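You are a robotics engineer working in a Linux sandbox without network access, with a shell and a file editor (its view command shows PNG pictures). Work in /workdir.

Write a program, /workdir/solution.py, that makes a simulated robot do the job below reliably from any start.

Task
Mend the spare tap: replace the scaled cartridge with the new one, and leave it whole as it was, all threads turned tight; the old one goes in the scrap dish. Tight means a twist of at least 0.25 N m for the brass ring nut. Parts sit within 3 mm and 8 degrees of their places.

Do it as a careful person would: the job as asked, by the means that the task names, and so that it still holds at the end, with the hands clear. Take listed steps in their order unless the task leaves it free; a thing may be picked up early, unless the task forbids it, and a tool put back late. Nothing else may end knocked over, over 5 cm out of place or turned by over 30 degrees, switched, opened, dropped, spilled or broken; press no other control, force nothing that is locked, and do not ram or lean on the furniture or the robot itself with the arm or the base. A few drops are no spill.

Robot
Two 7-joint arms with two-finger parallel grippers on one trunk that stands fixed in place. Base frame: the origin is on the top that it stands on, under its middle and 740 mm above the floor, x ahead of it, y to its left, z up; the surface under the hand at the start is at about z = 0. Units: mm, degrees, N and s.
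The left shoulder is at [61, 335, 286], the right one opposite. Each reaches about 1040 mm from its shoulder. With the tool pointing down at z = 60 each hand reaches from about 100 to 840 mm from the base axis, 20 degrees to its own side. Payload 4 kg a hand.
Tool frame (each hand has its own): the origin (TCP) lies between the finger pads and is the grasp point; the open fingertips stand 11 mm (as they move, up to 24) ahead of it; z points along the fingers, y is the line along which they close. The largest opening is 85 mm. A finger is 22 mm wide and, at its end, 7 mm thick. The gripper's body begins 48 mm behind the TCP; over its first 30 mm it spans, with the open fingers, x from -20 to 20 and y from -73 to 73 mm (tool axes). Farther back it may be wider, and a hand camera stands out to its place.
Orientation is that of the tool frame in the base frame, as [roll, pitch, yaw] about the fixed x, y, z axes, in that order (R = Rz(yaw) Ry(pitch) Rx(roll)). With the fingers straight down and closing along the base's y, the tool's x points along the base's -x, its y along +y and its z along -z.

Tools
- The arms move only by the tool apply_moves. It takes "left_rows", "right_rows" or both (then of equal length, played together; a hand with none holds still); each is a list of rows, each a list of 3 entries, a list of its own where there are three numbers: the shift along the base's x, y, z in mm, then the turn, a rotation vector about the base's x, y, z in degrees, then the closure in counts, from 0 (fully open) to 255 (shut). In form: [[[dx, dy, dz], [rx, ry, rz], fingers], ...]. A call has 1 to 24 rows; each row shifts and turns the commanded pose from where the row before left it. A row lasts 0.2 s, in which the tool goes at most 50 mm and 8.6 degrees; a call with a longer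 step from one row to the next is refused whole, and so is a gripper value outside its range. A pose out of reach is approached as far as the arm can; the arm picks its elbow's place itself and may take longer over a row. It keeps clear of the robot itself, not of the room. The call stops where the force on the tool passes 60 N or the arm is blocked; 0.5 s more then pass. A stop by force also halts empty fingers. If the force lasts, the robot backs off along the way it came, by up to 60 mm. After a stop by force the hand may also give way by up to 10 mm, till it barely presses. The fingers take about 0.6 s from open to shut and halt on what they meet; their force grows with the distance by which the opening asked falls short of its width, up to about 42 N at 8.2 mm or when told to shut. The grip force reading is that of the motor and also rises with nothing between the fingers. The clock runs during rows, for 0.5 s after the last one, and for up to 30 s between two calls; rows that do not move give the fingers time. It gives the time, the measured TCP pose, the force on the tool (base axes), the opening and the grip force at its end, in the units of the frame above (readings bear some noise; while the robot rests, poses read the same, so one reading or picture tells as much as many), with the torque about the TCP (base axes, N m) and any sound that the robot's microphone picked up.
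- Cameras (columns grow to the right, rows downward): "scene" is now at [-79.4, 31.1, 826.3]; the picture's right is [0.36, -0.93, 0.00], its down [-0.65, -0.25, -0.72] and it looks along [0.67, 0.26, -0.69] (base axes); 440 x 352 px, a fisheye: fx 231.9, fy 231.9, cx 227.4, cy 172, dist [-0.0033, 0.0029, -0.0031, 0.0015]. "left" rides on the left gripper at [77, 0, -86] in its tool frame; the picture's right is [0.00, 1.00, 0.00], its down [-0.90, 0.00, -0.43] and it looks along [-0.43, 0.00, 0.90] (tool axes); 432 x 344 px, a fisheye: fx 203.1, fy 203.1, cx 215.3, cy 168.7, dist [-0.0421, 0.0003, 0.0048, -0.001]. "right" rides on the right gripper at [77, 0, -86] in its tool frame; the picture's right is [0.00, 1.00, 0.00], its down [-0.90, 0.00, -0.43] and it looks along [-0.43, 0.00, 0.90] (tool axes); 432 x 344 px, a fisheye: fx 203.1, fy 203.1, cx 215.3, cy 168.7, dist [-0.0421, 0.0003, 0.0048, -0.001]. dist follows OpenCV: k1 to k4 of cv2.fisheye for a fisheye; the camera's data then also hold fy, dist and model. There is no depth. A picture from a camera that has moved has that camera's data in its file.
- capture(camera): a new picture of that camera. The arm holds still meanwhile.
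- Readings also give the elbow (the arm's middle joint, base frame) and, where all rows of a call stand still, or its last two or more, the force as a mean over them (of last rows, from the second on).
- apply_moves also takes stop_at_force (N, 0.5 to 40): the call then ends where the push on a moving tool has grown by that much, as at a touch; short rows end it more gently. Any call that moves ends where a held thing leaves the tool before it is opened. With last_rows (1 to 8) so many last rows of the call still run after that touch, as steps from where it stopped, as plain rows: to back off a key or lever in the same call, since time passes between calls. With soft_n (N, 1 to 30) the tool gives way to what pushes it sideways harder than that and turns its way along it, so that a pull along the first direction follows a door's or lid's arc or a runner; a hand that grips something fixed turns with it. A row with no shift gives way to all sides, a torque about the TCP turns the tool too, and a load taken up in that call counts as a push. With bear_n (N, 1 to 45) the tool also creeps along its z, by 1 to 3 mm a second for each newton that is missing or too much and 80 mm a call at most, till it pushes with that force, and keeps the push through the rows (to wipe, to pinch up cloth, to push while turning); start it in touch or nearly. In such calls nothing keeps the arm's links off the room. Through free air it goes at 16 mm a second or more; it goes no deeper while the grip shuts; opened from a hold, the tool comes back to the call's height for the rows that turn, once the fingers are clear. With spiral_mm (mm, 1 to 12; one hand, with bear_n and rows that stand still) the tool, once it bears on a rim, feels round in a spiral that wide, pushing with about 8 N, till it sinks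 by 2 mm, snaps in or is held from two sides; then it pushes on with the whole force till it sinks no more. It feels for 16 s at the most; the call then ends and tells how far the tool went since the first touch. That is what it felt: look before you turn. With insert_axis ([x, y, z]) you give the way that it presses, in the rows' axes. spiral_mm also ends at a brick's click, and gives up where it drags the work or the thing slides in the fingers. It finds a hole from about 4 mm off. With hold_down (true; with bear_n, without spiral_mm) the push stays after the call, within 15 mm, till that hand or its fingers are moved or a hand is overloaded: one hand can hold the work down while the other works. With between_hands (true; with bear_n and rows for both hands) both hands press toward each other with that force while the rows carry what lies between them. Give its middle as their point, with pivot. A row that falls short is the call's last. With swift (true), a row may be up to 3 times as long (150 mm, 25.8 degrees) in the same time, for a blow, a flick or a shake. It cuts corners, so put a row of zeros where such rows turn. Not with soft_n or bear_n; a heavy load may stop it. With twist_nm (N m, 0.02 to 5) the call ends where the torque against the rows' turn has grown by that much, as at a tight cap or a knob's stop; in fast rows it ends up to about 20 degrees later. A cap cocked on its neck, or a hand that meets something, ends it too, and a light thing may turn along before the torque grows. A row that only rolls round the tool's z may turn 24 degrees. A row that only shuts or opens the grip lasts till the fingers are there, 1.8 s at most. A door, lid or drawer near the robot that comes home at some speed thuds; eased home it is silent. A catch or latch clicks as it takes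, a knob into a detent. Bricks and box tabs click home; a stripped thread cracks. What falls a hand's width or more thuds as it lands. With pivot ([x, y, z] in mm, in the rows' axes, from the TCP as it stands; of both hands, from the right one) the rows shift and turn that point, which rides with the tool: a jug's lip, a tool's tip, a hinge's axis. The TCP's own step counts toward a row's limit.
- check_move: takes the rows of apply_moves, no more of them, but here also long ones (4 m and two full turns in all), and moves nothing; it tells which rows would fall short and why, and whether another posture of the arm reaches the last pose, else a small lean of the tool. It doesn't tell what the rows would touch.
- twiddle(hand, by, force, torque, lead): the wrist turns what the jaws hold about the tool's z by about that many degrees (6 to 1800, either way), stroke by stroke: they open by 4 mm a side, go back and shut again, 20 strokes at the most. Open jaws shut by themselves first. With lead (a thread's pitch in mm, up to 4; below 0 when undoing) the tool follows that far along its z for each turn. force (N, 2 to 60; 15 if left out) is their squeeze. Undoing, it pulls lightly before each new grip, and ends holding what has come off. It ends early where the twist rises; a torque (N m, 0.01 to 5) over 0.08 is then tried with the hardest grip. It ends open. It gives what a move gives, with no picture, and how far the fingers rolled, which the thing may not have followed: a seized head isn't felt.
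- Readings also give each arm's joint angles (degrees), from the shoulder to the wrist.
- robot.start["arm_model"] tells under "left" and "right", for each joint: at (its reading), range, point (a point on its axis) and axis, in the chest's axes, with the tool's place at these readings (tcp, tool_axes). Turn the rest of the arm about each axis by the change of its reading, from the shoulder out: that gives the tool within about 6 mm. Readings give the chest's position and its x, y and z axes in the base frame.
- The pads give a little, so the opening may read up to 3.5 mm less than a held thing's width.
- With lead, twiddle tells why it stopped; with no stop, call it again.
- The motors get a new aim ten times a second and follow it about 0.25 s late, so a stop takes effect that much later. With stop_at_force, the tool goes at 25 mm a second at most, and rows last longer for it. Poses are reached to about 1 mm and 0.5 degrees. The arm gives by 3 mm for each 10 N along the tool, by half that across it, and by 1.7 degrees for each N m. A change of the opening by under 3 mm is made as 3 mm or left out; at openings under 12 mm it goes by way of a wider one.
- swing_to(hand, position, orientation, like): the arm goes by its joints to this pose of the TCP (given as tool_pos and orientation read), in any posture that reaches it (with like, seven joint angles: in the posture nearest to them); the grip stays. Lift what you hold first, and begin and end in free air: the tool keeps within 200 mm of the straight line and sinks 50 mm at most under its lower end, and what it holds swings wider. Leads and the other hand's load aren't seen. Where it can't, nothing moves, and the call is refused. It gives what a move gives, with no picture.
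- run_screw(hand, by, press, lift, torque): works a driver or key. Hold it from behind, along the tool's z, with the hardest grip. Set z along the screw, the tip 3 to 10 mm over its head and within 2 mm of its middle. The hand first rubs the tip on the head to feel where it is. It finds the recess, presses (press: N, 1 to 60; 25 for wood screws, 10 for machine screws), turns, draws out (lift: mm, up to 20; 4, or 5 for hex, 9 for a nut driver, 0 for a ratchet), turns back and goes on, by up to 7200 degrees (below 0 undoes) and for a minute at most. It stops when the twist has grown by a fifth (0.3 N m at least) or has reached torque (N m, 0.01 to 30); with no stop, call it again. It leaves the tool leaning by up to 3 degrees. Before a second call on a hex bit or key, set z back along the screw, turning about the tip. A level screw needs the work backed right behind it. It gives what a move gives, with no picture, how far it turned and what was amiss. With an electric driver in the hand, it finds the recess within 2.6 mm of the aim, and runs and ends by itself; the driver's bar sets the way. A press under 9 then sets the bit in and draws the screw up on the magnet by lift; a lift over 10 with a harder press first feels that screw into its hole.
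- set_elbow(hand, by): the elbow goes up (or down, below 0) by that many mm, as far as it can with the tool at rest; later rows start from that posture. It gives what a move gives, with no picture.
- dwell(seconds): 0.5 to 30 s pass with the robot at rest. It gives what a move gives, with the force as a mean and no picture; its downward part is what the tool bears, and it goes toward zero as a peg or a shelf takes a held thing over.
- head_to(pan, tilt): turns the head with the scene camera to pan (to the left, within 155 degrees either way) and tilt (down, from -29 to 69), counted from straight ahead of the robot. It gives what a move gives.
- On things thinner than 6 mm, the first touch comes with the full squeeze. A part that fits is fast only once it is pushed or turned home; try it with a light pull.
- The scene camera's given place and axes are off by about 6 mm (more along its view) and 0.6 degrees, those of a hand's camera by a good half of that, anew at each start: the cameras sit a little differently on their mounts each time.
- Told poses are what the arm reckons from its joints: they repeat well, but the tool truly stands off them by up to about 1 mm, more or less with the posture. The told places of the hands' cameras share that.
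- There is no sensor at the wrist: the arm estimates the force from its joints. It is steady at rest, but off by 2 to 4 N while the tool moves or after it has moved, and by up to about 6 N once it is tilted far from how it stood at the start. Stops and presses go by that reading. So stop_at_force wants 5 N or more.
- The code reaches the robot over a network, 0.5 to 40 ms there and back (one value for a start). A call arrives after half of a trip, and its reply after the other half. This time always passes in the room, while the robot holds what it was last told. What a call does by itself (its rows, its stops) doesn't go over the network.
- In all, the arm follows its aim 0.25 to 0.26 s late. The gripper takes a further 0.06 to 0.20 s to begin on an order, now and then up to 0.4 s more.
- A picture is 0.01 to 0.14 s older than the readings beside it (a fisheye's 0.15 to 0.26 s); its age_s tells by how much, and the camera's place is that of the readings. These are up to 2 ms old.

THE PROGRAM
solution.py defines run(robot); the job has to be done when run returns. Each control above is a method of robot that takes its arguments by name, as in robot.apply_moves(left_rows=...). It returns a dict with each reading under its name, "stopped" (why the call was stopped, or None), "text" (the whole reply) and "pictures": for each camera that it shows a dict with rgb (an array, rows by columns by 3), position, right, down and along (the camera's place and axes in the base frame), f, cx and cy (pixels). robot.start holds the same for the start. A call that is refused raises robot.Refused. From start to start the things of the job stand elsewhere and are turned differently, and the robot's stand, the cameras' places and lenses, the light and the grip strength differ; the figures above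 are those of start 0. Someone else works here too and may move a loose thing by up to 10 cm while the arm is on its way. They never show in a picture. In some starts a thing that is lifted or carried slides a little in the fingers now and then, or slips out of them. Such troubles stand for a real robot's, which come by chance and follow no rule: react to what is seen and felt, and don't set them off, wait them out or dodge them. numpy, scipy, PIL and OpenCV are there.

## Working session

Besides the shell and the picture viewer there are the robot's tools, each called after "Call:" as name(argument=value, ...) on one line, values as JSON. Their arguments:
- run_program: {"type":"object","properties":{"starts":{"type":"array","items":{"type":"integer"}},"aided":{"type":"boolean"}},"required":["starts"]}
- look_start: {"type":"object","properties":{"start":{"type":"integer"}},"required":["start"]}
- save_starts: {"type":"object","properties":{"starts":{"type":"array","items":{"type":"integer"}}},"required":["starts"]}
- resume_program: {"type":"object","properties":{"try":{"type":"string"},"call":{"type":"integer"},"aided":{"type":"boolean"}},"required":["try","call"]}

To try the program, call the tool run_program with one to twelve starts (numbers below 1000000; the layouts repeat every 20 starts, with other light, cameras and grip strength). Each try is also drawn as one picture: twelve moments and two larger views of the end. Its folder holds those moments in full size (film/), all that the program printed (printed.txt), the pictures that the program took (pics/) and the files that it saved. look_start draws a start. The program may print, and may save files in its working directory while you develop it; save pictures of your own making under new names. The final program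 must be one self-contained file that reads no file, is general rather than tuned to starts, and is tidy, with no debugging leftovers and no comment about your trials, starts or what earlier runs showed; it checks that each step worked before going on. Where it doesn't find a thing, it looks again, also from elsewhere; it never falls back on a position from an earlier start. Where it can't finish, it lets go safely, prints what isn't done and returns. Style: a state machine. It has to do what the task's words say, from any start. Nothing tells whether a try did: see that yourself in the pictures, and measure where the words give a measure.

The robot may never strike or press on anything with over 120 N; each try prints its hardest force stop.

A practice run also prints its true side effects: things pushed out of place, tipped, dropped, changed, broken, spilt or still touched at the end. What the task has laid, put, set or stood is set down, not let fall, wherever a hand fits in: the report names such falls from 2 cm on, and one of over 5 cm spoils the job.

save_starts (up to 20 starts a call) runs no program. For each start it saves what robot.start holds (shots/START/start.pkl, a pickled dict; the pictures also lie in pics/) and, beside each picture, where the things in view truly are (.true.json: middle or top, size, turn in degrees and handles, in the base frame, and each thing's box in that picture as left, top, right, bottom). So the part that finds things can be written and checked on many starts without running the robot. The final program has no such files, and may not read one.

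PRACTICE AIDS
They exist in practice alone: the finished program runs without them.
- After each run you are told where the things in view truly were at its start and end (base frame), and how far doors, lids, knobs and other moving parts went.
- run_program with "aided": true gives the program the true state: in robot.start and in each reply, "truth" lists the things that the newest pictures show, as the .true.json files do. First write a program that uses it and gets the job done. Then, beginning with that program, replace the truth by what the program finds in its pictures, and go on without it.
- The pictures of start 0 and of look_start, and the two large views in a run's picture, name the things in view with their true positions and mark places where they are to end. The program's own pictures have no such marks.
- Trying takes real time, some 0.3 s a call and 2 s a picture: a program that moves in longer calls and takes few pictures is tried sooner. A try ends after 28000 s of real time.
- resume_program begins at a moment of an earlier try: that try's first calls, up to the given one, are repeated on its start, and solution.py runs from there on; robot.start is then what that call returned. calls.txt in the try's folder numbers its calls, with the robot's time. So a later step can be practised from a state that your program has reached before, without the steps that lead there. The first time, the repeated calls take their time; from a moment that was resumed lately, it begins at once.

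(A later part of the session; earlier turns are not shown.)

```bash
cd /workdir && cat src/a_head.py src/e_room.py src/f_hand.py
```

```text
"""Replace the cartridge of a mixer tap and put the tap together again.

The right hand does the work and looks with its own camera.  Lengths are in mm,
angles in degrees, and places in the base frame unless it says otherwise.
"""
import re
from collections import Counter
from contextlib import suppress
from dataclasses import dataclass, replace
from functools import cached_property

import cv2
import numpy as np
from scipy.optimize import least_squares
from scipy.spatial.transform import Rotation

UP = np.array([0.0, 0.0, 1.0])


class Trouble(Exception):
    """A step did not work out."""


def wrap(angle):
    return (angle + 180.0) % 360.0 - 180.0


def heading(angle):
    return np.array([np.cos(np.radians(angle)), np.sin(np.radians(angle)), 0.0])


def bearing(vector):
    return float(np.degrees(np.arctan2(vector[1], vector[0])))


def turn(axis, angle):
    return Rotation.from_euler(axis, angle, degrees=True).as_matrix()


def tool_axes(phi, tilt=0.0):
    """The tool pointing down with its camera toward phi, and its wrist leaning that way by tilt."""
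    return turn("z", phi + 180) @ turn("y", -tilt) @ np.diag([-1.0, 1.0, -1.0])


def at(place, z):
    return np.array([place[0], place[1], z], float)


def apart(a, b):
    return float(np.hypot(a[0] - b[0], a[1] - b[1]))


def ramp(value, zero, one):
    return np.clip((value - zero) / (one - zero), 0.0, 1.0)


# ---------------------------------------------------------------- room for the hand

SHOULDER = np.array([61.0, -335.0, 286.0])
MIRROR = np.array([1.0, -1.0, 1.0])
WRIST_BACK, WRIST_NEAR, WRIST_FAR = 310.0, 270.0, 700.0
WRIST_OUT = -410.0    # the y beyond which a leaning hand would bring its elbow to the wall
ROLL_RANGE = 140.0
TRAVEL, WALL = 215.0, 900.0
LEAFLET_WIDTH, LEAFLET_TOP, BOARD_TOP = 420.0, 265.0, 8.0


def outward(place):
    return np.degrees(np.arctan2(place[..., 1] - SHOULDER[1], place[..., 0] - SHOULDER[0]))


def unwound(phi, place):
    """The same direction, counted as the wrist can roll to it at this place."""
    return outward(place) + wrap(phi - outward(place))


def in_reach(places, phi, tilt=0.0):
    wrist = places - WRIST_BACK * tool_axes(phi, tilt)[:, 2]
    span = np.linalg.norm(wrist - SHOULDER, axis=-1)
    off_wall = wrist[..., 1] > np.minimum(places[..., 1] - 25, WRIST_OUT)
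    return (span > WRIST_NEAR) & (span < WRIST_FAR) & (np.abs(wrap(phi - outward(wrist))) < ROLL_RANGE) & off_wall


def hand_points(opening):
    """Points on the outside of the gripper, its camera and the wrist, in tool axes."""
    half, tip = opening / 2, fingertip(opening - 25)
    rings = [(11, half, tip), (11, half + 9, tip), (11, half + 16, -10), (20, half + 31, -35), (20, 73, -60)]
    points = [(sx * x, sy * y, z) for x, y, z in rings for sx in (-1, 1) for sy in (-1, 1)]
    points += [(x, y, -50) for x in (-20, 20) for y in (-36, 0, 36)]
    points += [(x, y, -78) for x in (55, 80, 108) for y in (-25, 0, 25)]
    points += [(*(55 * heading(angle)[:2]), z) for z in range(-80, -380, -30) for angle in range(0, 360, 45)]
    return np.array(points, float)


def bare_in(view):
    """Which cells of TABLE this view shows, and which of them look like the wood around them."""
    points = TABLE.points(0)
    seen = view.shows(points)
    wood = (view.read(view.wood, points) > 0.5) & seen
    ruddy = view.read(view.ruddy, points)
    usual = ruddy
    for _ in range(2):
        weight = (wood & (ruddy > usual - 0.04)).astype(np.float32)
        usual = blur(ruddy * weight, 20) / (blur(weight, 20) + 1e-4)
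    bare = wood & (ruddy > usual - 0.075)
    return seen, morph(bare | ~seen, cv2.MORPH_ERODE, 12) & seen


def morph(cells, operation, size):
    return cv2.morphologyEx(cells.astype(np.uint8), operation, np.ones((int(size / TABLE.cell) | 1,) * 2, np.uint8)) > 0


def distance_from(cells):
    """How far each cell is from these; below zero inside them."""
    outside, inside = (cv2.distanceTransform(side.astype(np.uint8), cv2.DIST_L2, 5) for side in (~cells, cells))
    return np.clip(outside - inside, -100, 100) * TABLE.cell


def leaflet_height(views, bare, tap):
    """How high the leaflet stands on each cell of TABLE.  It is a printed tent that faces the robot."""
    plate = TABLE.box(tap.plate_middle(), tap.yaw, np.array(PLATE_SIZE) + 30)
    printed = morph(morph((table_layer(views, "teal", 0) > 0.5) & ~plate, cv2.MORPH_OPEN, 20), cv2.MORPH_DILATE, 200)
    score, middle, yaw = find_rectangle(printed & ~bare & ~plate, bare | plate, (80.0, LEAFLET_WIDTH), 10.0)
    if score < 0.25:
        return np.zeros(bare.shape)
    depth, side = np.moveaxis((TABLE.xy - middle[:2]) @ turn("z", wrap(2 * yaw) / 2)[:2, :2], 2, 0)
    covered = (depth > -50) & (np.abs(side) < LEAFLET_WIDTH / 2 + 80) & morph(~bare, cv2.MORPH_DILATE, 16)
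    return covered * np.minimum(30 + 2.8 * (depth + 50), LEAFLET_TOP)


class Table:
    """Where the table is bare, where a part would rest on a board, and how high the scenery stands.

    All beyond the table's edges is taken for a wall.
    """

    def __init__(self, views, tap):
        seen, bare = np.sum([bare_in(view) for view in views], axis=0)
        self.bare = morph(cv2.medianBlur((bare >= np.maximum(0.5 * seen, 1)).astype(np.uint8), 3), cv2.MORPH_OPEN, 20)
        self.floor = BOARD_TOP * (morph(morph(~self.bare, cv2.MORPH_OPEN, 64), cv2.MORPH_DILATE, 24) & ~self.bare)
        self.floor[TABLE.box(tap.plate_middle(), tap.yaw, PLATE_SIZE)] = PLATE_TOP
        self.height = leaflet_height(views, self.bare, tap)
        inside = np.pad(np.outer(self.bare.sum(axis=1) > 20, self.bare.sum(axis=0) > 12)[1:-1, 1:-1], 1)
        self.height[morph(~inside, cv2.MORPH_DILATE, 48)] = WALL
        for column in (SHOULDER, SHOULDER * MIRROR, np.array([-20.0, 0.0])):
            self.height[TABLE.box(column, 0, (130, 130))] = WALL


class Room:
    """How high things stand on the table, and how far the hand keeps from them."""

    LEVELS = np.array([0.0, 12.0, 22.0, 45.0, 75.0, 110.0, 150.0, 200.0, 270.0])
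    CLUTTER = 20.0    # the height taken for whatever is not known to be bare

    def __init__(self, table, tap, dish, poses):
        self.height = np.maximum(table.height, self.CLUTTER * ~table.bare)
        for pose in poses:
            part = pose.part
            size = (part.width, part.height if pose.lying else part.width)
            self.add(TABLE.box(pose.points(UP * part.height / 2), pose.yaw, size), max(part.height, part.width) + 8)
            if part is HANDLE:
                self.add(TABLE.box(pose.ground + LEVER_LENGTH / 2 * heading(pose.yaw), pose.yaw, (LEVER_LENGTH, 24)), 36)
        self.tap, self.screens = tap, self.height.copy()
        self.add(TABLE.box(tap.plate_middle(), tap.yaw, PLATE_SIZE), PLATE_TOP)
        self.add(TABLE.box(tap.place + 70 * heading(tap.yaw), tap.yaw, (140, 38)), 98)
        self.add(TABLE.disc(tap.place, 30), 148)
        whole, bottom = (TABLE.box(dish.place, dish.yaw, np.array(DISH_SIZE) - less) for less in (-4, 20))
        self.add(whole, DISH_FLOOR)
        self.add(whole & ~bottom, DISH_RIM)
        self.gaps = np.dstack([distance_from(self.height > level) for level in self.LEVELS])

    def add(self, cells, height):
        self.height[cells] = np.maximum(self.height[cells], height)

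    def hidden_from(self, eye, clear=None):
        """The cells of TABLE on which something stands between this eye and a loose part.

        Round a place known to be clear, only the tap counts.
        """
        points = TABLE.points(Patch.LEVEL)
        hidden = np.zeros(points.shape[:2], bool)
        for z in np.arange(36.0, min(eye[2] - 20, 270), 10.0):
            hidden |= self.screens[TABLE.index(points + (eye - points) * (z - Patch.LEVEL) / (eye[2] - Patch.LEVEL))] >= z
        if clear is not None:
            hidden &= ~TABLE.disc(clear, 30)
        return hidden | self.tap.hides(eye, points)

    def gap(self, points):
        """The least level distance of these points from what stands as high as they do."""
        level = np.maximum(np.searchsorted(self.LEVELS, points[..., 2]) - 1, 0)
        return self.gaps[(*TABLE.index(points), level)].min(axis=-1)

    def hand_gap(self, places, phi, tilt, opening, over=0.0):
        """That distance for the hand at these places, from things over a height; -100 where the arm does not reach."""
        points = places[..., None, :] + hand_points(opening) @ tool_axes(phi, tilt).T
        gap = self.gap(np.maximum(points, [-np.inf, -np.inf, over]))
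        above = places * [1, 1, 0] + TRAVEL * UP
        return np.where(in_reach(places, phi, tilt) & in_reach(above, phi, tilt), np.minimum(gap, 35.0), -100.0)

    def grip_worth(self, pose, grip):
        """How good a grip is: by the room for the hand, above all from solid things, and by how plain it is."""
        place = pose.grip(grip.phi, grip.tilt)
        stages = [(grip.phi, grip.opening(pose))]
        if grip.second:
            stages += [(grip.phi + share * grip.second, pose.part.width + 16) for share in (0.5, 1)]
        solid, every = (min(float(self.hand_gap(place, phi, grip.tilt, opening, over)) for phi, opening in stages)
                        for over in (self.CLUTTER + 3, 0))
        worth = min(solid, 12) + 0.1 * solid + 0.4 * np.clip(every, 0, 10)
        worth -= 0.02 * abs(wrap(grip.phi - outward(place))) + 0.2 * abs(grip.tilt) + 0.2 * (Grip.slack - grip.slack)
        if grip.second is not None:
            return worth + (20 if solid > 2 else -20)
        return worth - 5 * pose.endwise(grip.phi)

    def free_spots(self, pose, facing, tilts, near):
        """Places on the table to set a held part down, each with a phi, the best first.

        The part's yaw is phi + facing.  The hand needs room there at each of the
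        tilts, and room to take the part up again from above.
        """
        part = pose.part
        spots = TABLE.points(0)[::3, ::3].reshape(-1, 3)
        around = self.gap(spots[:, None]) - part.width / 2
        spots, around = spots[around > 12], around[around > 12]
        way = near + np.linspace(0, 1, 12)[:, None] * (spots[:, None] - near)
        detour = np.minimum(self.gap(way * [1, 1, 0] + 160 * UP) - 45, 25)
        worth = np.minimum(around, 55) + detour - 0.04 * np.linalg.norm((spots - near)[:, :2], axis=1)
        worth -= 0.3 * np.maximum(330 - np.linalg.norm((spots - SHOULDER * MIRROR)[:, :2], axis=1), 0)
        worth -= 0.25 * np.maximum(SHOULDER[1] - spots[:, 1], 0)
        grips, choices = spots + pose.hold * UP, []
        for phi in np.arange(0.0, 360.0, 15.0):
            across = phi + 90 * pose.endwise(pose.yaw - facing)
            again = [phi + facing + 180] if part is HANDLE else [across] if pose.lying else [phi, phi + 90]
            room = np.min([self.hand_gap(grips, phi, tilt, part.width + 16) for tilt in tilts]
                          + [self.hand_gap(grips, side, 0, part.width + 30) for side in again], axis=0)
            if part is HANDLE:
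                lever = np.array([50.0, 75.0, 100.0])[:, None] * heading(phi + facing)
                room = np.minimum(room, self.gap(spots[:, None] + lever) - 12)
            total = worth + 2 * room - 0.03 * np.abs(wrap(again[0] - outward(spots)))
            choices += [(total[i], spots[i], phi) for i in np.argsort(-total)[:40:8] if room[i] > (8 if any(tilts) else 3)]
        return [(spot, phi) for _, spot, phi in sorted(choices, key=lambda choice: -choice[0])]

# ---------------------------------------------------------------- the hands

STILL = (np.zeros(3), np.zeros(3))
ELBOW_OUT, ELBOW_LIMIT = -400.0, -530.0    # the y at which the elbow is raised, and which it is not to pass
HOME, HOME_JOINTS = np.array([350.0, -135.0, 440.0]), [34, 6, 0, 76, 0, 98, 146]


def hand_state(reply, side):
    axes = Rotation.from_euler("xyz", reply[side + "_orientation"], degrees=True).as_matrix()
    return np.array(reply[side + "_tool_pos"], float), axes, reply[side + "_grip_width"]


def leg(start, end, count):
    """Even (shift, turn) steps from one (place, phi, tilt) to another."""
    frames = [tool_axes(*angles) for angles in np.linspace(start[1:], end[1:], count + 1)]
    return [((end[0] - start[0]) / count, Rotation.from_matrix(after @ before.T).as_rotvec(degrees=True))
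            for before, after in zip(frames, frames[1:])]


class Hand:
    """One arm: it moves, grips, feels and looks."""

    def __init__(self, robot, side):
        self.robot, self.side = robot, side
        self.mount = np.zeros(6)
        self.closure = 0
        self.loaded = False
        self.tilt = 0.0
        place, wrist = np.array(robot.start[side + "_tool_pos"]), robot.start[side + "_joint angles"][6]
        self.phi = outward(place) + wrist if side == "right" else -outward(place * MIRROR) - wrist
        self.take_in(robot.start)

    def take_in(self, reply):
        self.place, self.axes, self.opening = hand_state(reply, self.side)
        if self.axes[2, 2] < -0.3:
            self.phi += wrap(bearing(self.axes[:, 1]) + 90 - self.phi)
        self.twist, self.elbow = reply[self.side + "_ft_torque"][2], reply[self.side + "_elbow"]

    def rows(self, steps):
        return {self.side + "_rows": [[shift.tolist(), spin.tolist(), self.closure] for shift, spin in steps]}

    def play(self, steps, **guard):
        """Run (shift, turn) steps.  Tells whether a guard stopped them."""
        while steps:
            count = 24 if guard else self.mind_elbow(steps[:24])
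            batch, steps = steps[:count], steps[count:]
            reply = self.robot.apply_moves(**self.rows(batch), **guard)
            self.phi += sum(spin[2] for _, spin in batch) / 2
            self.take_in(reply)
            stopped = reply["stopped"] or ""
            if self.loaded and (self.opening < 4 or "left the tool" in stopped):
                self.loaded = False
                raise Trouble("the part slipped out of the fingers")
            if "left the tool" in stopped:
                done = re.search(r"row (\d+)", stopped)
                steps = batch[max(int(done[1]), 1) if done else 1:] + steps
            elif stopped and not guard:
                raise Trouble(f"the arm was stopped: {stopped}")
            elif stopped:
                return True
        return False

    def mind_elbow(self, steps):
        """Keep the elbow off the wall on the right.  Tells how many of these steps may be run at a time."""
        if self.elbow[1] < ELBOW_OUT and any(shift.any() or spin.any() for shift, spin in steps):
            with suppress(self.robot.Refused):
                self.take_in(self.robot.set_elbow(hand=self.side, by=300))
        drift = np.cumsum([np.abs(shift) @ [0.3, 0.7, 0.3] + np.abs(spin) @ [9.0, 9.0, 1.0] for shift, spin in steps])
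        return int((drift <= max(self.elbow[1] - ELBOW_LIMIT, drift[0])).sum())

    def reaches(self, *poses):
        """Whether the arm can pass these (place, phi, tilt) one after the other."""
        poses = [(self.place, self.phi, self.tilt), *poses]
        steps = [step for start, end in zip(poses, poses[1:]) for step in leg(start, end, 3)]
        return "fall short" not in self.robot.check_move(**self.rows(steps))["text"]

    def rest(self, rows=2, **guard):
        return self.play([STILL] * rows, **guard)

    def slide(self, shift, step=10.0, settle=2, **guard):
        count = int(np.ceil(np.linalg.norm(shift) / step))
        return self.play([(shift / count, np.zeros(3))] * count + [STILL] * settle, **guard)

    def nudge(self, rise, step=4.0, **guard):
        return self.slide(rise * UP, step, 0, **guard)

    def roll(self, angle, step=8.0, **guard):
        """Turn about the tool's own axis; positive is anticlockwise as seen from the wrist."""
        count = max(1, int(np.ceil(abs(angle) / step)))
        axis = UP if self.tilt == 0 else -self.axes[:, 2]
        return self.play([(np.zeros(3), axis * angle / count)] * count, **guard)

    def go(self, place, phi=None, tilt=None, step=40.0, settle=2):
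        """Go straight to a pose, from free air."""
        phi = self.phi if phi is None else phi
        self.tilt = self.tilt if tilt is None else tilt
        for _ in range(2):
            start = (self.place, self.phi, np.degrees(np.arctan2(-self.axes[:, 2] @ heading(self.phi), -self.axes[2, 2])))
            askew = Rotation.from_matrix(tool_axes(*start[1:]) @ self.axes.T).as_rotvec(degrees=True)
            swing = np.hypot(phi - self.phi, self.tilt - start[2]) + np.linalg.norm(askew)
            count = int(np.ceil(max(np.linalg.norm(place - self.place) / step, swing / 7.5, 1)))
            spread = min(int(np.linalg.norm(askew)) + 1, count)
            self.play([(shift, spin + askew / spread * (k < spread))
                       for k, (shift, spin) in enumerate(leg(start, (place, phi, self.tilt), count))] + [STILL] * settle)
            self.phi = phi + wrap(self.phi - phi) if self.tilt > -70 else phi
            if np.linalg.norm(place - self.place) < 8:
                return
        raise Trouble("the arm cannot reach its aim")

    def go_home(self):
        """Swing high over the table into the posture from which all of it is best reached."""
        place, phi = (HOME, 180.0) if self.side == "right" else (HOME * MIRROR, -180.0)
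        self.rise(350)
        with suppress(self.robot.Refused):
            reply = self.robot.swing_to(hand=self.side, position=place.tolist(), orientation=[180, 0, 180], like=HOME_JOINTS)
            self.phi, self.tilt = phi, 0.0
            self.take_in(reply)

    def rise(self, z=TRAVEL):
        if self.place[2] < z - 3:
            self.go(at(self.place, z), step=25.0, settle=0)

    def travel(self, place, phi, tilt=0.0):
        """Go to a pose over the top of everything on the table, upright where the arm's reach allows."""
        self.rise()
        above, phi = at(place, max(place[2], TRAVEL)), unwound(phi, place)
        if self.tilt and in_reach(self.place, self.phi):
            self.go(self.place, tilt=0.0, settle=0)
        if tilt and in_reach(above, phi):
            self.go(above, phi, 0.0, settle=0)
        self.go(above, phi, tilt)
        if place[2] < TRAVEL:
            self.go(place, step=25.0)

    def lower(self, z, step=2.0, force=6.0):
        """Go down to z, or until something holds the hand up there.  Tells whether it did."""
        last = np.inf
        while self.place[2] > z + 0.5:
            if not self.nudge(z - self.place[2], step, stop_at_force=force):
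                return False
            if self.place[2] > last - 1.5:
                return True
            last = self.place[2]
        return last < np.inf

    def open(self, width):
        self.loaded = False
        self.closure = int(np.clip(round(3 * (85.1 - width)), 0, 255))
        self.rest(1)

    def grip(self, width, more=2.2):
        """Shut the fingers.  Tells whether they met something of this width, or up to so much more."""
        self.closure = 255
        self.rest(1)
        return -3.0 < self.opening - width < more

    def look(self):
        picture = self.robot.capture(camera=self.side)["pictures"][self.side]
        return View(picture, (self.place, self.axes, self.opening), self.mount)
```

```bash
cd /workdir && cat src/g_job.py
```

```text
# ---------------------------------------------------------------- the job

FITTED, PERCHED, HELD, SCRAPPED, LOST = "in the tap", "loose on the tap", "in the hand", "in the dish", "not found"
TAKE_DOWN, REBUILD = [HANDLE, DOME, NUT, OLD], [NEW, NUT, DOME, HANDLE]
LEFT_REST = np.array([280.0, 540.0, 400.0])
HANDOVER, LEFTWARD = np.array([390.0, -140.0, 350.0]), heading(90)
LOOKOUTS = [((250, 0, 350), 170), ((330, 190, 330), 170), ((330, -230, 350), 120), ((330, 0, 330), 10)]
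SURE, LIKELY = 0.55, 0.33    # scores of a sighting
QUARTER_TURN = (35.0, -55.0)    # tilts that turn what points at the camera's side upward
NECK_CLEARED = 128.5    # the TCP's height at which shut fingertips pass over the tap's neck
TIGHT = 0.3    # N m
MOST_TROUBLES, MOST_STEPS = 10, 200


class Job:
    """The state machine.  Each state is a method that returns the next one."""

    def __init__(self, robot):
        self.robot = robot
        self.hand, self.helper = Hand(robot, "right"), Hand(robot, "left")
        self.where = {HANDLE: FITTED, DOME: FITTED, NUT: FITTED, OLD: FITTED, NEW: LOST}    # or a Pose on the table
        self.part = None
        self.held, self.facing, self.held_tilt = None, 180.0, 0.0
        self.table, self.tap, self.dish = None, None, None
        self.views, self.surveyed = [], {}
        self.mistaken = []    # poses that a nearer look did not bear out
        self.tried = []    # grips since something was last lifted
        self.helper_roll = None    # while the left hand is out
        self.troubles = Counter()
        self.misses = 0    # troubles since something was last lifted

    def run(self):
        state = self.clear_view
        for _ in range(MOST_STEPS):
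            try:
                state = state()
            except (Trouble, self.robot.Refused) as trouble:
                print(f"{state.__name__} ({self.part.name if self.part else 'table'}): {trouble}")
                self.troubles[self.stage()] += 1
                self.misses += 1
                if self.troubles[self.stage()] > MOST_TROUBLES:
                    break
                state = self.recover
            if state is None:
                return
        self.give_up()

    def stage(self):
        return self.part, self.where[OLD] is SCRAPPED

    def due(self):
        """The part to be moved next, or None when all are where they belong."""
        if self.where[OLD] is not SCRAPPED:
            return next((part for part in TAKE_DOWN if self.where[part] is FITTED), OLD)
        return next((part for part in REBUILD if self.where[part] is not FITTED), None)

    # ------------------------------------------------------------ states

    def clear_view(self):
        """Note what the start shows, and take the left arm out of the way."""
        start = self.robot.start
        self.views = [View(start["pictures"]["scene"])]
        self.views += [View(start["pictures"][side], hand_state(start, side)) for side in ("left", "right")]
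        self.helper.go_home()
        self.helper.go(LEFT_REST, -90.0)
        self.hand.go_home()
        return self.survey

    def survey(self):
        """Look over the table, and find the tap and the dish."""
        for lookout in LOOKOUTS:
            self.look_out(lookout)
            self.surveyed[lookout] = self.hand.look()
        views = list(self.surveyed.values())
        self.tap, self.dish = find_tap(views), find_dish(views)
        if not (self.tap and self.dish):
            raise Trouble("the tap and the dish are not both to be seen")
        return self.calibrate

    def calibrate(self):
        """Look at the tap from several sides, to learn how the camera sits on the hand."""
        views, middle = [], self.tap.plate_middle()
        for z, side in ((330, 90), (330, -30), (TRAVEL, -80), (TRAVEL, 10), (TRAVEL, 100)):
            self.hand.travel(at(middle, z), outward(middle) + side)
            views.append(self.hand.look())
            rough = find_tap(views) or self.tap
            rough = max((rough, rough.reversed()), key=lambda tap: dot_contrast(views, tap))
            middle = rough.place
        tap, mount = fit_tap(views, rough, np.zeros(6))
        if tap is None or any(fit is not None and apart(fit.place, tap.place) > 1.5
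                              for fit, _ in (fit_tap([view], tap) for view in views)):
            raise Trouble("the views of the tap do not agree")
        self.tap, self.hand.mount = tap, mount
        for view in self.surveyed.values():
            view.remount(mount)
        self.table = Table([*self.views, *self.surveyed.values(), *views[:2]], tap)
        return self.choose

    def choose(self):
        """Pick the next step from where the parts are."""
        for self.part, where in self.where.items():
            if where is LOST or where is PERCHED:
                return self.search if where is LOST else self.pick_off
        self.part = self.due()
        if self.part is None:
            return self.finish
        return self.take_off if self.where[self.part] is FITTED else self.fetch

    def search(self):
        """Look over the table for a part whose place is not known."""
        hand, part = self.hand, self.part
        handled = self.held is not None and self.held.part is part
        hunch = handled * (SURE if apart(hand.place, self.tap.place) < 40 else LIKELY + 0.02)
        seen = [self.doubted(Pose(part, self.tap.place, score=hunch))]
        hand.open(85)
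        for lookout in sorted(LOOKOUTS, key=lambda lookout: apart(lookout[0], hand.place)):
            self.look_out(lookout)
            view = hand.look()
            seen += self.sightings(view, (self.table.height < 60) & (part is NEW or changed(view, self.surveyed[lookout])))
            best = max(seen, key=lambda pose: pose.score)
            if best.score > SURE:
                break
        if best.score < LIKELY:
            raise Trouble("it is not to be seen")
        self.where[part] = PERCHED if best is seen[0] else best
        return self.fetch if handled and best is not seen[0] else self.choose

    def take_off(self):
        """Lift the uppermost part off the tap."""
        hand, part = self.hand, self.part
        hand.open(part.width + 24)
        self.over_tap(part.seat + part.height + 32, self.tap.yaw + 180)
        if hand.lower(part.seat + part.hold, 5.0, 7.0):
            raise Trouble("the fingers cannot get round it")
        self.check_tap()
        hand.go(at(self.tap.place, part.seat + part.hold))
        if not hand.grip(part.width):
            raise Trouble("the fingers did not close on it")
        self.where[part] = PERCHED
        if part is NUT:
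            self.unscrew(0.0)
        return self.draw_off()

    def pick_off(self):
        """Take a part that is loose on the tap, however it sits there."""
        hand, part = self.hand, self.part
        hand.open(85)
        self.over_tap(TRAVEL - 10, self.tap.yaw + 180)
        phi, low = hand.phi, max(part.seat + part.hold, NECK_CLEARED)
        quarter = 90.0 if phi < outward(self.tap.place) else -90.0
        least = 9.0 if part in (OLD, NEW) else part.width    # more than the fingers would meet without it
        for z, side in ((low, 0), (low, quarter), (low + 12, 0), (low + 24, quarter)):
            hand.go(at(self.tap.place, TRAVEL - 10), phi + side)
            if not hand.lower(z, 5.0, 7.0) and hand.grip(least, 70 - least):
                break
            hand.open(85)
        else:
            self.lose(Pose(part, self.tap.place), "it is not on the tap")
        if part is NUT and not self.follows_pull():
            self.unscrew(THREAD_LENGTH)
        return self.draw_off()

    def draw_off(self):
        if self.hand.nudge(16, 3.0, stop_at_force=22):
            raise Trouble("it does not come off")
        self.lift(Pose(self.part, at(self.tap.place, self.part.seat), self.tap.yaw))
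        return self.scrap if self.part is OLD else self.park

    def park(self):
        """Set the held part down on a free place of the table."""
        self.put_down()
        self.hand.rise()
        return self.choose

    def scrap(self):
        """Set the old cartridge down in the dish."""
        hand = self.hand
        for z in (TRAVEL, TRAVEL, 125, 125):
            spot, phi, tilt = self.dish_spot()
            if z == TRAVEL:
                hand.travel(at(spot, z), phi, tilt)
            else:
                hand.go(at(spot, z), unwound(phi, spot), tilt)
            was, self.dish = self.dish, find_dish([hand.look()]) or self.seek(lambda view: find_dish([view]), "dish")
            if z < TRAVEL and apart(was.place, self.dish.place) < 10:
                break
        else:
            raise Trouble("the dish does not stay in its place")
        self.set_down(spot + self.held.hold * UP)
        hand.rise()
        if not holds_something(hand.look(), self.dish):
            raise Trouble("it is not in the dish")
        self.where[OLD] = SCRAPPED
        return self.choose

    def fetch(self):
        """Take a loose part up from the table."""
        hand = self.hand
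        for _ in range(6):
            pose = self.where[self.part]
            grip = self.plan_grip(pose)
            hand.open(grip.opening(pose))
            hand.travel(at(pose.ground, TRAVEL), grip.phi, grip.tilt)
            if self.close_in(pose, grip):
                return self.take_up(self.where[self.part], grip)
            hand.rise()
        self.lose(pose, "the fingers cannot get round it")

    def take_up(self, pose, grip):
        hand, part = self.hand, self.part
        gripped = hand.grip(pose.thickness(hand.phi), 35 if part is OLD else 2.2)
        if gripped and grip.second:
            hand.open(part.width + 16)
            hand.roll(grip.second, 15.0)
            gripped = hand.grip(part.width)
        if not gripped:
            self.lose(pose, "the fingers did not close on it")
        self.lift(pose)
        if part is OLD:
            return self.scrap
        if grip.second is None:
            return self.stand_up if pose.lying and not pose.endwise(hand.phi) else self.park
        if pose.roll:
            return self.hand_over if part is HANDLE else self.stand_up
        return self.offer if part is self.due() else self.park

    def stand_up(self):
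        """Turn a round part a quarter toward upright: take it leaning one way, to set it down leaning the other."""
        hand, part = self.hand, self.part
        away = self.held.lying and self.held.axes[:, 2] @ heading(self.held.yaw - self.facing) < 0
        first, last = QUARTER_TURN[::-1] if away else QUARTER_TURN
        pose = self.put_down(0.0, first)
        hand.go(pose.grip(hand.phi, first), tilt=first)
        if not hand.grip(part.width):
            raise Trouble("the fingers did not close on it")
        self.lift(Pose(part, pose.ground, hand.phi + 90, pose.roll - 90), last)
        return self.park

    def hand_over(self):
        """Let the left hand take the handle by its lever and roll it upright."""
        hand, helper, pose = self.hand, self.helper, self.held
        hand.travel(HANDOVER, -90.0, -np.degrees(np.arcsin(pose.axes[2, 0])))
        middle = hand.place + hand.axes[:, 2] * (pose.grip(0, 0) - pose.middle)[2]
        lever = middle + turn("z", 90) @ turn("x", pose.roll) @ LEVER_GRIP
        helper.open(55)
        self.helper_roll = 0.0
        helper.go(lever + 70 * LEFTWARD, -90.0, -90.0)
        self.roll_helper(pose.roll)
        helper.slide(-70 * LEFTWARD)
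        if not helper.grip(LEVER_WIDTH):
            raise Trouble("the left hand misses the lever")
        hand.open(78)
        hand.go(hand.place + 60 * UP, tilt=0.0)
        self.roll_helper(0.0)
        return self.take_back

    def take_back(self):
        """Take the upright handle from the left hand."""
        hand, helper = self.hand, self.helper
        helper.rest(1)
        if helper.opening < 4:
            raise Trouble("it slipped out of the left hand")
        grip = helper.place - turn("z", 90) @ LEVER_GRIP + (HANDLE.hold - HANDLE.length / 2) * UP
        hand.open(78)
        hand.go(grip + 60 * UP, -90.0, 0.0)
        if hand.lower(grip[2], 5.0, 7.0) or not hand.grip(HANDLE.width):
            raise Trouble("the fingers cannot take it back")
        self.lift(Pose(HANDLE, np.zeros(3), 90.0))
        self.dismiss_helper()
        return self.park

    def offer(self):
        """Lower the held part onto the tap until it rests there."""
        hand, part = self.hand, self.part
        over = (104 if part is NEW else 146) + part.hold + 12
        self.over_tap(over, self.tap.yaw - self.facing if part is HANDLE else self.tap.yaw + 180)
        hand.go(at(self.tap.place, hand.place[2] - 6))
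        hand.lower(part.seat + part.hold - 4)
        if hand.place[2] - part.hold > part.entered:
            hand.rest(4, bear_n=8, spiral_mm=6)
        if hand.place[2] - part.hold > part.entered:
            if part in (NUT, DOME):    # upside down, unless the next look says otherwise
                self.held = replace(self.held, roll=180)
            raise Trouble("it does not go on")
        hand.open(part.width + 14)
        self.where[part] = PERCHED
        return self.screw if part is NUT else self.straighten if part is HANDLE else self.press

    def straighten(self):
        """Bring the lever over the spout, by shutting the fingers on it there."""
        hand = self.hand
        hand.open(85)
        hand.go(at(hand.place, LEVER_TOP + 28))
        self.check_tap()
        lever = self.tap.place + 70 * heading(self.tap.yaw)
        hand.go(at(lever, hand.place[2]), unwound(self.tap.yaw + 180, lever))
        if hand.lower(LEVER_TOP + 3, 5.0, 7.0) or not hand.grip(LEVER_WIDTH):
            raise Trouble("the lever is not over the spout")
        hand.open(LEVER_WIDTH + 16)
        hand.go(at(lever, LEVER_TOP + 32), settle=0)
        hand.go(at(self.tap.place, hand.place[2]), settle=0)
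        return self.press

    def screw(self):
        """Run the nut down its thread and tighten it."""
        hand = self.hand
        turned, seated = 0.0, False
        for _ in range(14):
            self.regrip_nut(max(THREAD_LENGTH - THREAD_PITCH * turned / 360, 0), 90)
            before = hand.phi
            if seated:
                twists = []
                for _ in range(7):
                    hand.roll(-6, 2.0)
                    twists.append(hand.twist)
                if np.mean(twists[1:]) > TIGHT:
                    hand.open(NUT.width + 14)
                    return self.press
            hand.nudge(-1.5)
            stopped = hand.roll(outward(self.tap.place) - 90 - hand.phi, twist_nm=0.4)
            turned += before - hand.phi
            seated = stopped or THREAD_PITCH * turned / 360 > THREAD_LENGTH
        raise Trouble("it does not get tight")

    def press(self):
        """Feel with the fingertips that the part is home, and push it there if it snaps on."""
        hand, part = self.hand, self.part
        home = part.crown + fingertip(part.span)
        hand.go(at(hand.place, home + 14), unwound(self.tap.yaw + 180, hand.place) if part is NUT else None)
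        hand.open(part.span)
        self.check_tap()
        hand.go(at(self.tap.place, home + 10))
        hand.lower(home - 6)
        if part in (DOME, HANDLE):
            hand.rest(12, bear_n=32)
        error = hand.place[2] - home
        if abs(error) > 3:
            raise Trouble("it is not home")
        self.where[part] = FITTED
        hand.nudge(14)
        hand.rise()
        return self.choose

    def finish(self):
        """Take the hand clear."""
        self.hand.open(85)
        self.hand.travel(at(self.tap.place, 330), self.tap.yaw + 180)
        print("The tap is mended.")

    def recover(self):
        """Get the hands clear after a trouble, and go on from where the parts are."""
        hand = self.hand
        if not hand.loaded and self.helper.closure == 255 and self.helper.opening > 4:
            return self.take_back
        self.dismiss_helper()
        if hand.loaded:
            hand.rise()
            return self.park
        if self.where.get(self.part) is HELD:
            self.where[self.part] = LOST
        hand.open(min(hand.opening + 16, 85))
        hand.rise()
        if self.misses % 2 == 0:
            hand.go_home()
        return self.choose if self.table else self.survey

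    def give_up(self):
        """Rest whatever is held, let go of it, and tell what is left to do."""
        for hand in (self.hand, self.helper):
            with suppress(Trouble, self.robot.Refused):
                if hand.closure == 255 and hand.opening > 4:
                    hand.lower(10, 5.0)
                hand.open(85)
                hand.rise()
        for part, where in self.where.items():
            if where is not (SCRAPPED if part is OLD else FITTED):
                print(f"Not done: the {part.name} is {where if isinstance(where, str) else 'on the table'}.")

    # ------------------------------------------------------------ looking

    def others(self):
        """The poses of the parts on the table, but for the one that is being worked on."""
        return [pose for part, pose in self.where.items() if isinstance(pose, Pose) and part is not self.part]

    def room(self):
        return Room(self.table, self.tap, self.dish, self.others())

    def look_out(self, lookout):
        self.hand.travel(np.array(lookout[0], float), lookout[1])

    def seek(self, find, name):
        """Look over the table from several places."""
        for lookout in LOOKOUTS:
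            self.look_out(lookout)
            found = find(self.hand.look())
            if found:
                return found
        raise Trouble(f"the {name} is not to be seen")

    def sightings(self, view, within, expected=None):
        """The poses that a view may show for the part on these cells of TABLE."""
        hidden = self.room().hidden_from(view.place, expected and expected.ground)
        return [self.doubted(pose) for pose in find_poses(view, self.part, hidden, within, self.table.floor, expected)]

    def doubted(self, pose):
        """The pose with a lower score where it was wrongly seen before, or where another part lies."""
        wrong = [other for other in self.mistaken if other.part is pose.part] + 2 * self.others()
        return replace(pose, score=pose.score - 0.1 * sum(apart(other.ground, pose.ground) < 25 for other in wrong))

    def lose(self, pose, reason):
        self.where[self.part] = LOST
        self.mistaken.append(pose)
        raise Trouble(reason)

    def likeliest(self, expected):
        """The best sighting near a pose in a new picture, or None."""
        poses = self.sightings(self.hand.look(), TABLE.disc(expected.ground, 130), expected)
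        return max((pose for pose in poses if pose.score > LIKELY + 0.07), key=lambda pose: pose.score, default=None)

    def locate(self, expected):
        """Find the part near where it is expected, with a second look from aside if need be."""
        hand = self.hand
        pose = self.likeliest(expected)
        if not pose:
            hand.go(hand.place + 30 * UP - 40 * heading(hand.phi))
            pose = self.likeliest(expected) or self.lose(expected, "it is not where it was")
        if pose.lying and expected.lying and self.part in (DOME, NUT):    # their two ends look much alike
            pose.yaw = expected.yaw + wrap(2 * (pose.yaw - expected.yaw)) / 2
        self.where[self.part] = pose
        return pose

    def has_moved(self, pose):
        """Whether the part that should be between the fingers is plainly seen to be elsewhere."""
        seen = self.likeliest(pose)
        if seen and seen.score > SURE and (apart(seen.ground, pose.ground) > 12 or self.part is HANDLE and not seen.matches(pose)):
            self.where[self.part] = seen
        return self.where[self.part] is not pose

    def tap_moved(self):
        """Look at the tap again.  Tells how far it is from where it was thought to be."""
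        def find(view):
            rough = find_tap([view], self.tap.yaw)
            return rough and fit_tap([view], rough)[0]

        view = self.hand.look()
        was, self.tap = self.tap, fit_tap([view], self.tap)[0] or find(view) or self.seek(find, "tap")
        return apart(was.place, self.tap.place) + abs(wrap(was.yaw - self.tap.yaw)) / 2

    def check_tap(self):
        """Look at the tap from close by, and be back in the same place if that took a search."""
        hand = self.hand
        place, phi = hand.place, hand.phi
        if self.tap_moved() > 5:
            raise Trouble("the tap has moved")
        if np.linalg.norm(hand.place - place) > 5:
            hand.travel(place, phi)

    # ------------------------------------------------------------ handling

    def over_tap(self, z, phi):
        facing = phi - self.tap.yaw
        for _ in range(4):
            self.hand.travel(at(self.tap.place, TRAVEL), self.tap.yaw + facing)
            if self.tap_moved() < 5 and apart(self.hand.place, self.tap.place) < 10:
                self.hand.go(at(self.tap.place, z))
                if self.tap_moved() < 2 and apart(self.hand.place, self.tap.place) < 10:
                    return
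        raise Trouble("the tap does not stay in its place")

    def lift(self, pose, tilt=None):
        """Carry up a part that is to be set down in this pose, with the tool's tilt as it is or as given."""
        hand = self.hand
        hand.loaded, self.where[self.part], self.misses, self.tried = True, HELD, 0, []
        self.held, self.facing, self.held_tilt = pose, pose.yaw - hand.phi, hand.tilt if tilt is None else tilt
        hand.rise()

    def roll_helper(self, roll):
        self.helper.roll(roll - self.helper_roll, 10.0)
        self.helper_roll = roll

    def dismiss_helper(self):
        if self.helper_roll is not None:
            self.helper.open(55)
            self.helper.slide(70 * LEFTWARD)
            self.roll_helper(0.0)
            self.helper.go(LEFT_REST, -90.0, 0.0)
            self.helper_roll = None

    def regrip_nut(self, lift, side):
        hand = self.hand
        hand.open(NUT.width + 13)
        hand.roll(outward(self.tap.place) + side - hand.phi, 15.0)
        hand.go(at(self.tap.place, NUT.seat + NUT.hold + lift))
        if not hand.grip(NUT.width):
            raise Trouble("the fingers did not close on it")

    def follows_pull(self):
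        hand = self.hand
        z = hand.place[2]
        if not hand.nudge(9, 3.0, stop_at_force=13) and hand.place[2] > z + 6:
            return True
        hand.nudge(z - hand.place[2] - 2)
        return False

    def unscrew(self, risen):
        """Half a turn at a time, drawing the nut up as it goes, until it follows a pull."""
        for _ in range(14):
            self.regrip_nut(min(risen, THREAD_LENGTH), -90)
            self.hand.nudge(1.5)
            self.hand.roll(180, 12.0)
            risen += THREAD_PITCH / 2
            if risen >= THREAD_LENGTH and self.follows_pull():
                return
        raise Trouble("it does not come free")

    def put_down(self, *tilts):
        """Set the held part down where the hand also has room at these other tilts."""
        hand, tilts = self.hand, (self.held_tilt, *tilts)
        for spot, phi in self.room().free_spots(self.held, self.facing, tilts, self.tap.place)[:30]:
            above, phi = at(spot, TRAVEL), unwound(phi, spot)
            pose = Pose(self.part, spot, phi + self.facing, self.held.roll)
            if hand.reaches((above, phi, tilts[0]), *[(pose.grip(phi, tilt), phi, tilt) for tilt in tilts]):
                break
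        else:
            raise Trouble("there is no free place for it")
        grip = pose.grip(phi, tilts[0])
        hand.travel(at(grip, TRAVEL), phi, tilts[0])
        try:
            self.set_down(grip)
        except Trouble:
            self.table.bare &= ~TABLE.disc(spot, 20)
            raise
        self.where[self.part] = pose
        return pose

    def set_down(self, place):
        """Lower the held part until it rests, with the TCP near this place, and let go."""
        hand = self.hand
        hand.go(place + 40 * UP, step=25.0)
        if not hand.lower(0) or hand.place[2] > place[2] + 32:
            raise Trouble("it finds no footing")
        hand.open(hand.opening + 16)

    def dish_spot(self):
        """A place in the dish, and the phi and tilt that reach it with the cartridge least tipped."""
        phi = outward(self.dish.place)
        for tip in (0, 8, -8, 16, -16, 24, -24, 32, -32):
            for shift in (0, 15):
                spot, tilt = self.dish.place + shift * heading(phi), self.held_tilt + tip
                if in_reach(spot + self.held.hold * UP, phi, tilt) and in_reach(at(spot, TRAVEL), phi, tilt):
                    return spot, phi, tilt
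        raise Trouble("the dish is out of reach")

    def plan_grip(self, pose):
        """The best grip that the arm reaches, and unlike those that have failed."""
        if pose.part is HANDLE:
            phis = pose.yaw + np.add.outer([0, 180], [0] if pose.lying else [0, 20, -20, 40, -40]).ravel()
            grips = [Grip(pose.yaw + 180, second=0.0)]
        elif pose.lying:
            phis, grips = pose.yaw + np.arange(0.0, 360.0, 90.0), []
        else:
            phis = outward(pose.ground) + np.arange(-135.0, 136.0, 15.0)
            grips = [Grip(phi, second=90.0) for phi in phis[:-6] if pose.part is not OLD]
        grips += [Grip(phi, tilt, slack) for phi in phis for tilt in np.arange(-40.0, 31.0, 10.0) for slack in (Grip.slack, 10.0)]
        room = self.room()
        grips.sort(key=lambda grip: 12 * sum(map(grip.likeness, self.tried)) - room.grip_worth(pose, grip))
        for grip in grips[:30]:
            place = pose.grip(grip.phi, grip.tilt)
            phi, tilt = unwound(grip.phi, place), grip.tilt
            if self.hand.reaches((at(place, TRAVEL), phi, tilt), (place, phi, tilt), (place, phi + (grip.second or 0), tilt)):
                self.tried.append(grip)
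                return grip
        self.lose(pose, "it is out of reach")

    def close_in(self, planned, grip):
        """Come down round a part in two stages, looking before and after each.  Tells whether all went to plan."""
        hand, phi = self.hand, grip.phi
        for last in (False, True):
            pose = self.locate(planned)
            if not pose.matches(planned):
                self.tried.pop()
                return False
            if self.part is HANDLE or pose.lying:
                phi += wrap(pose.yaw - planned.yaw)
            planned, place = pose, pose.grip(phi, grip.tilt)
            z = place[2] if last else pose.top + 45
            hand.go(at(place, hand.place[2]), unwound(phi, place))
            if hand.lower(z, 5.0, 7.0) and hand.place[2] > z + 6:
                return False
        return not self.has_moved(pose)


def run(robot):
    Job(robot).run()
```

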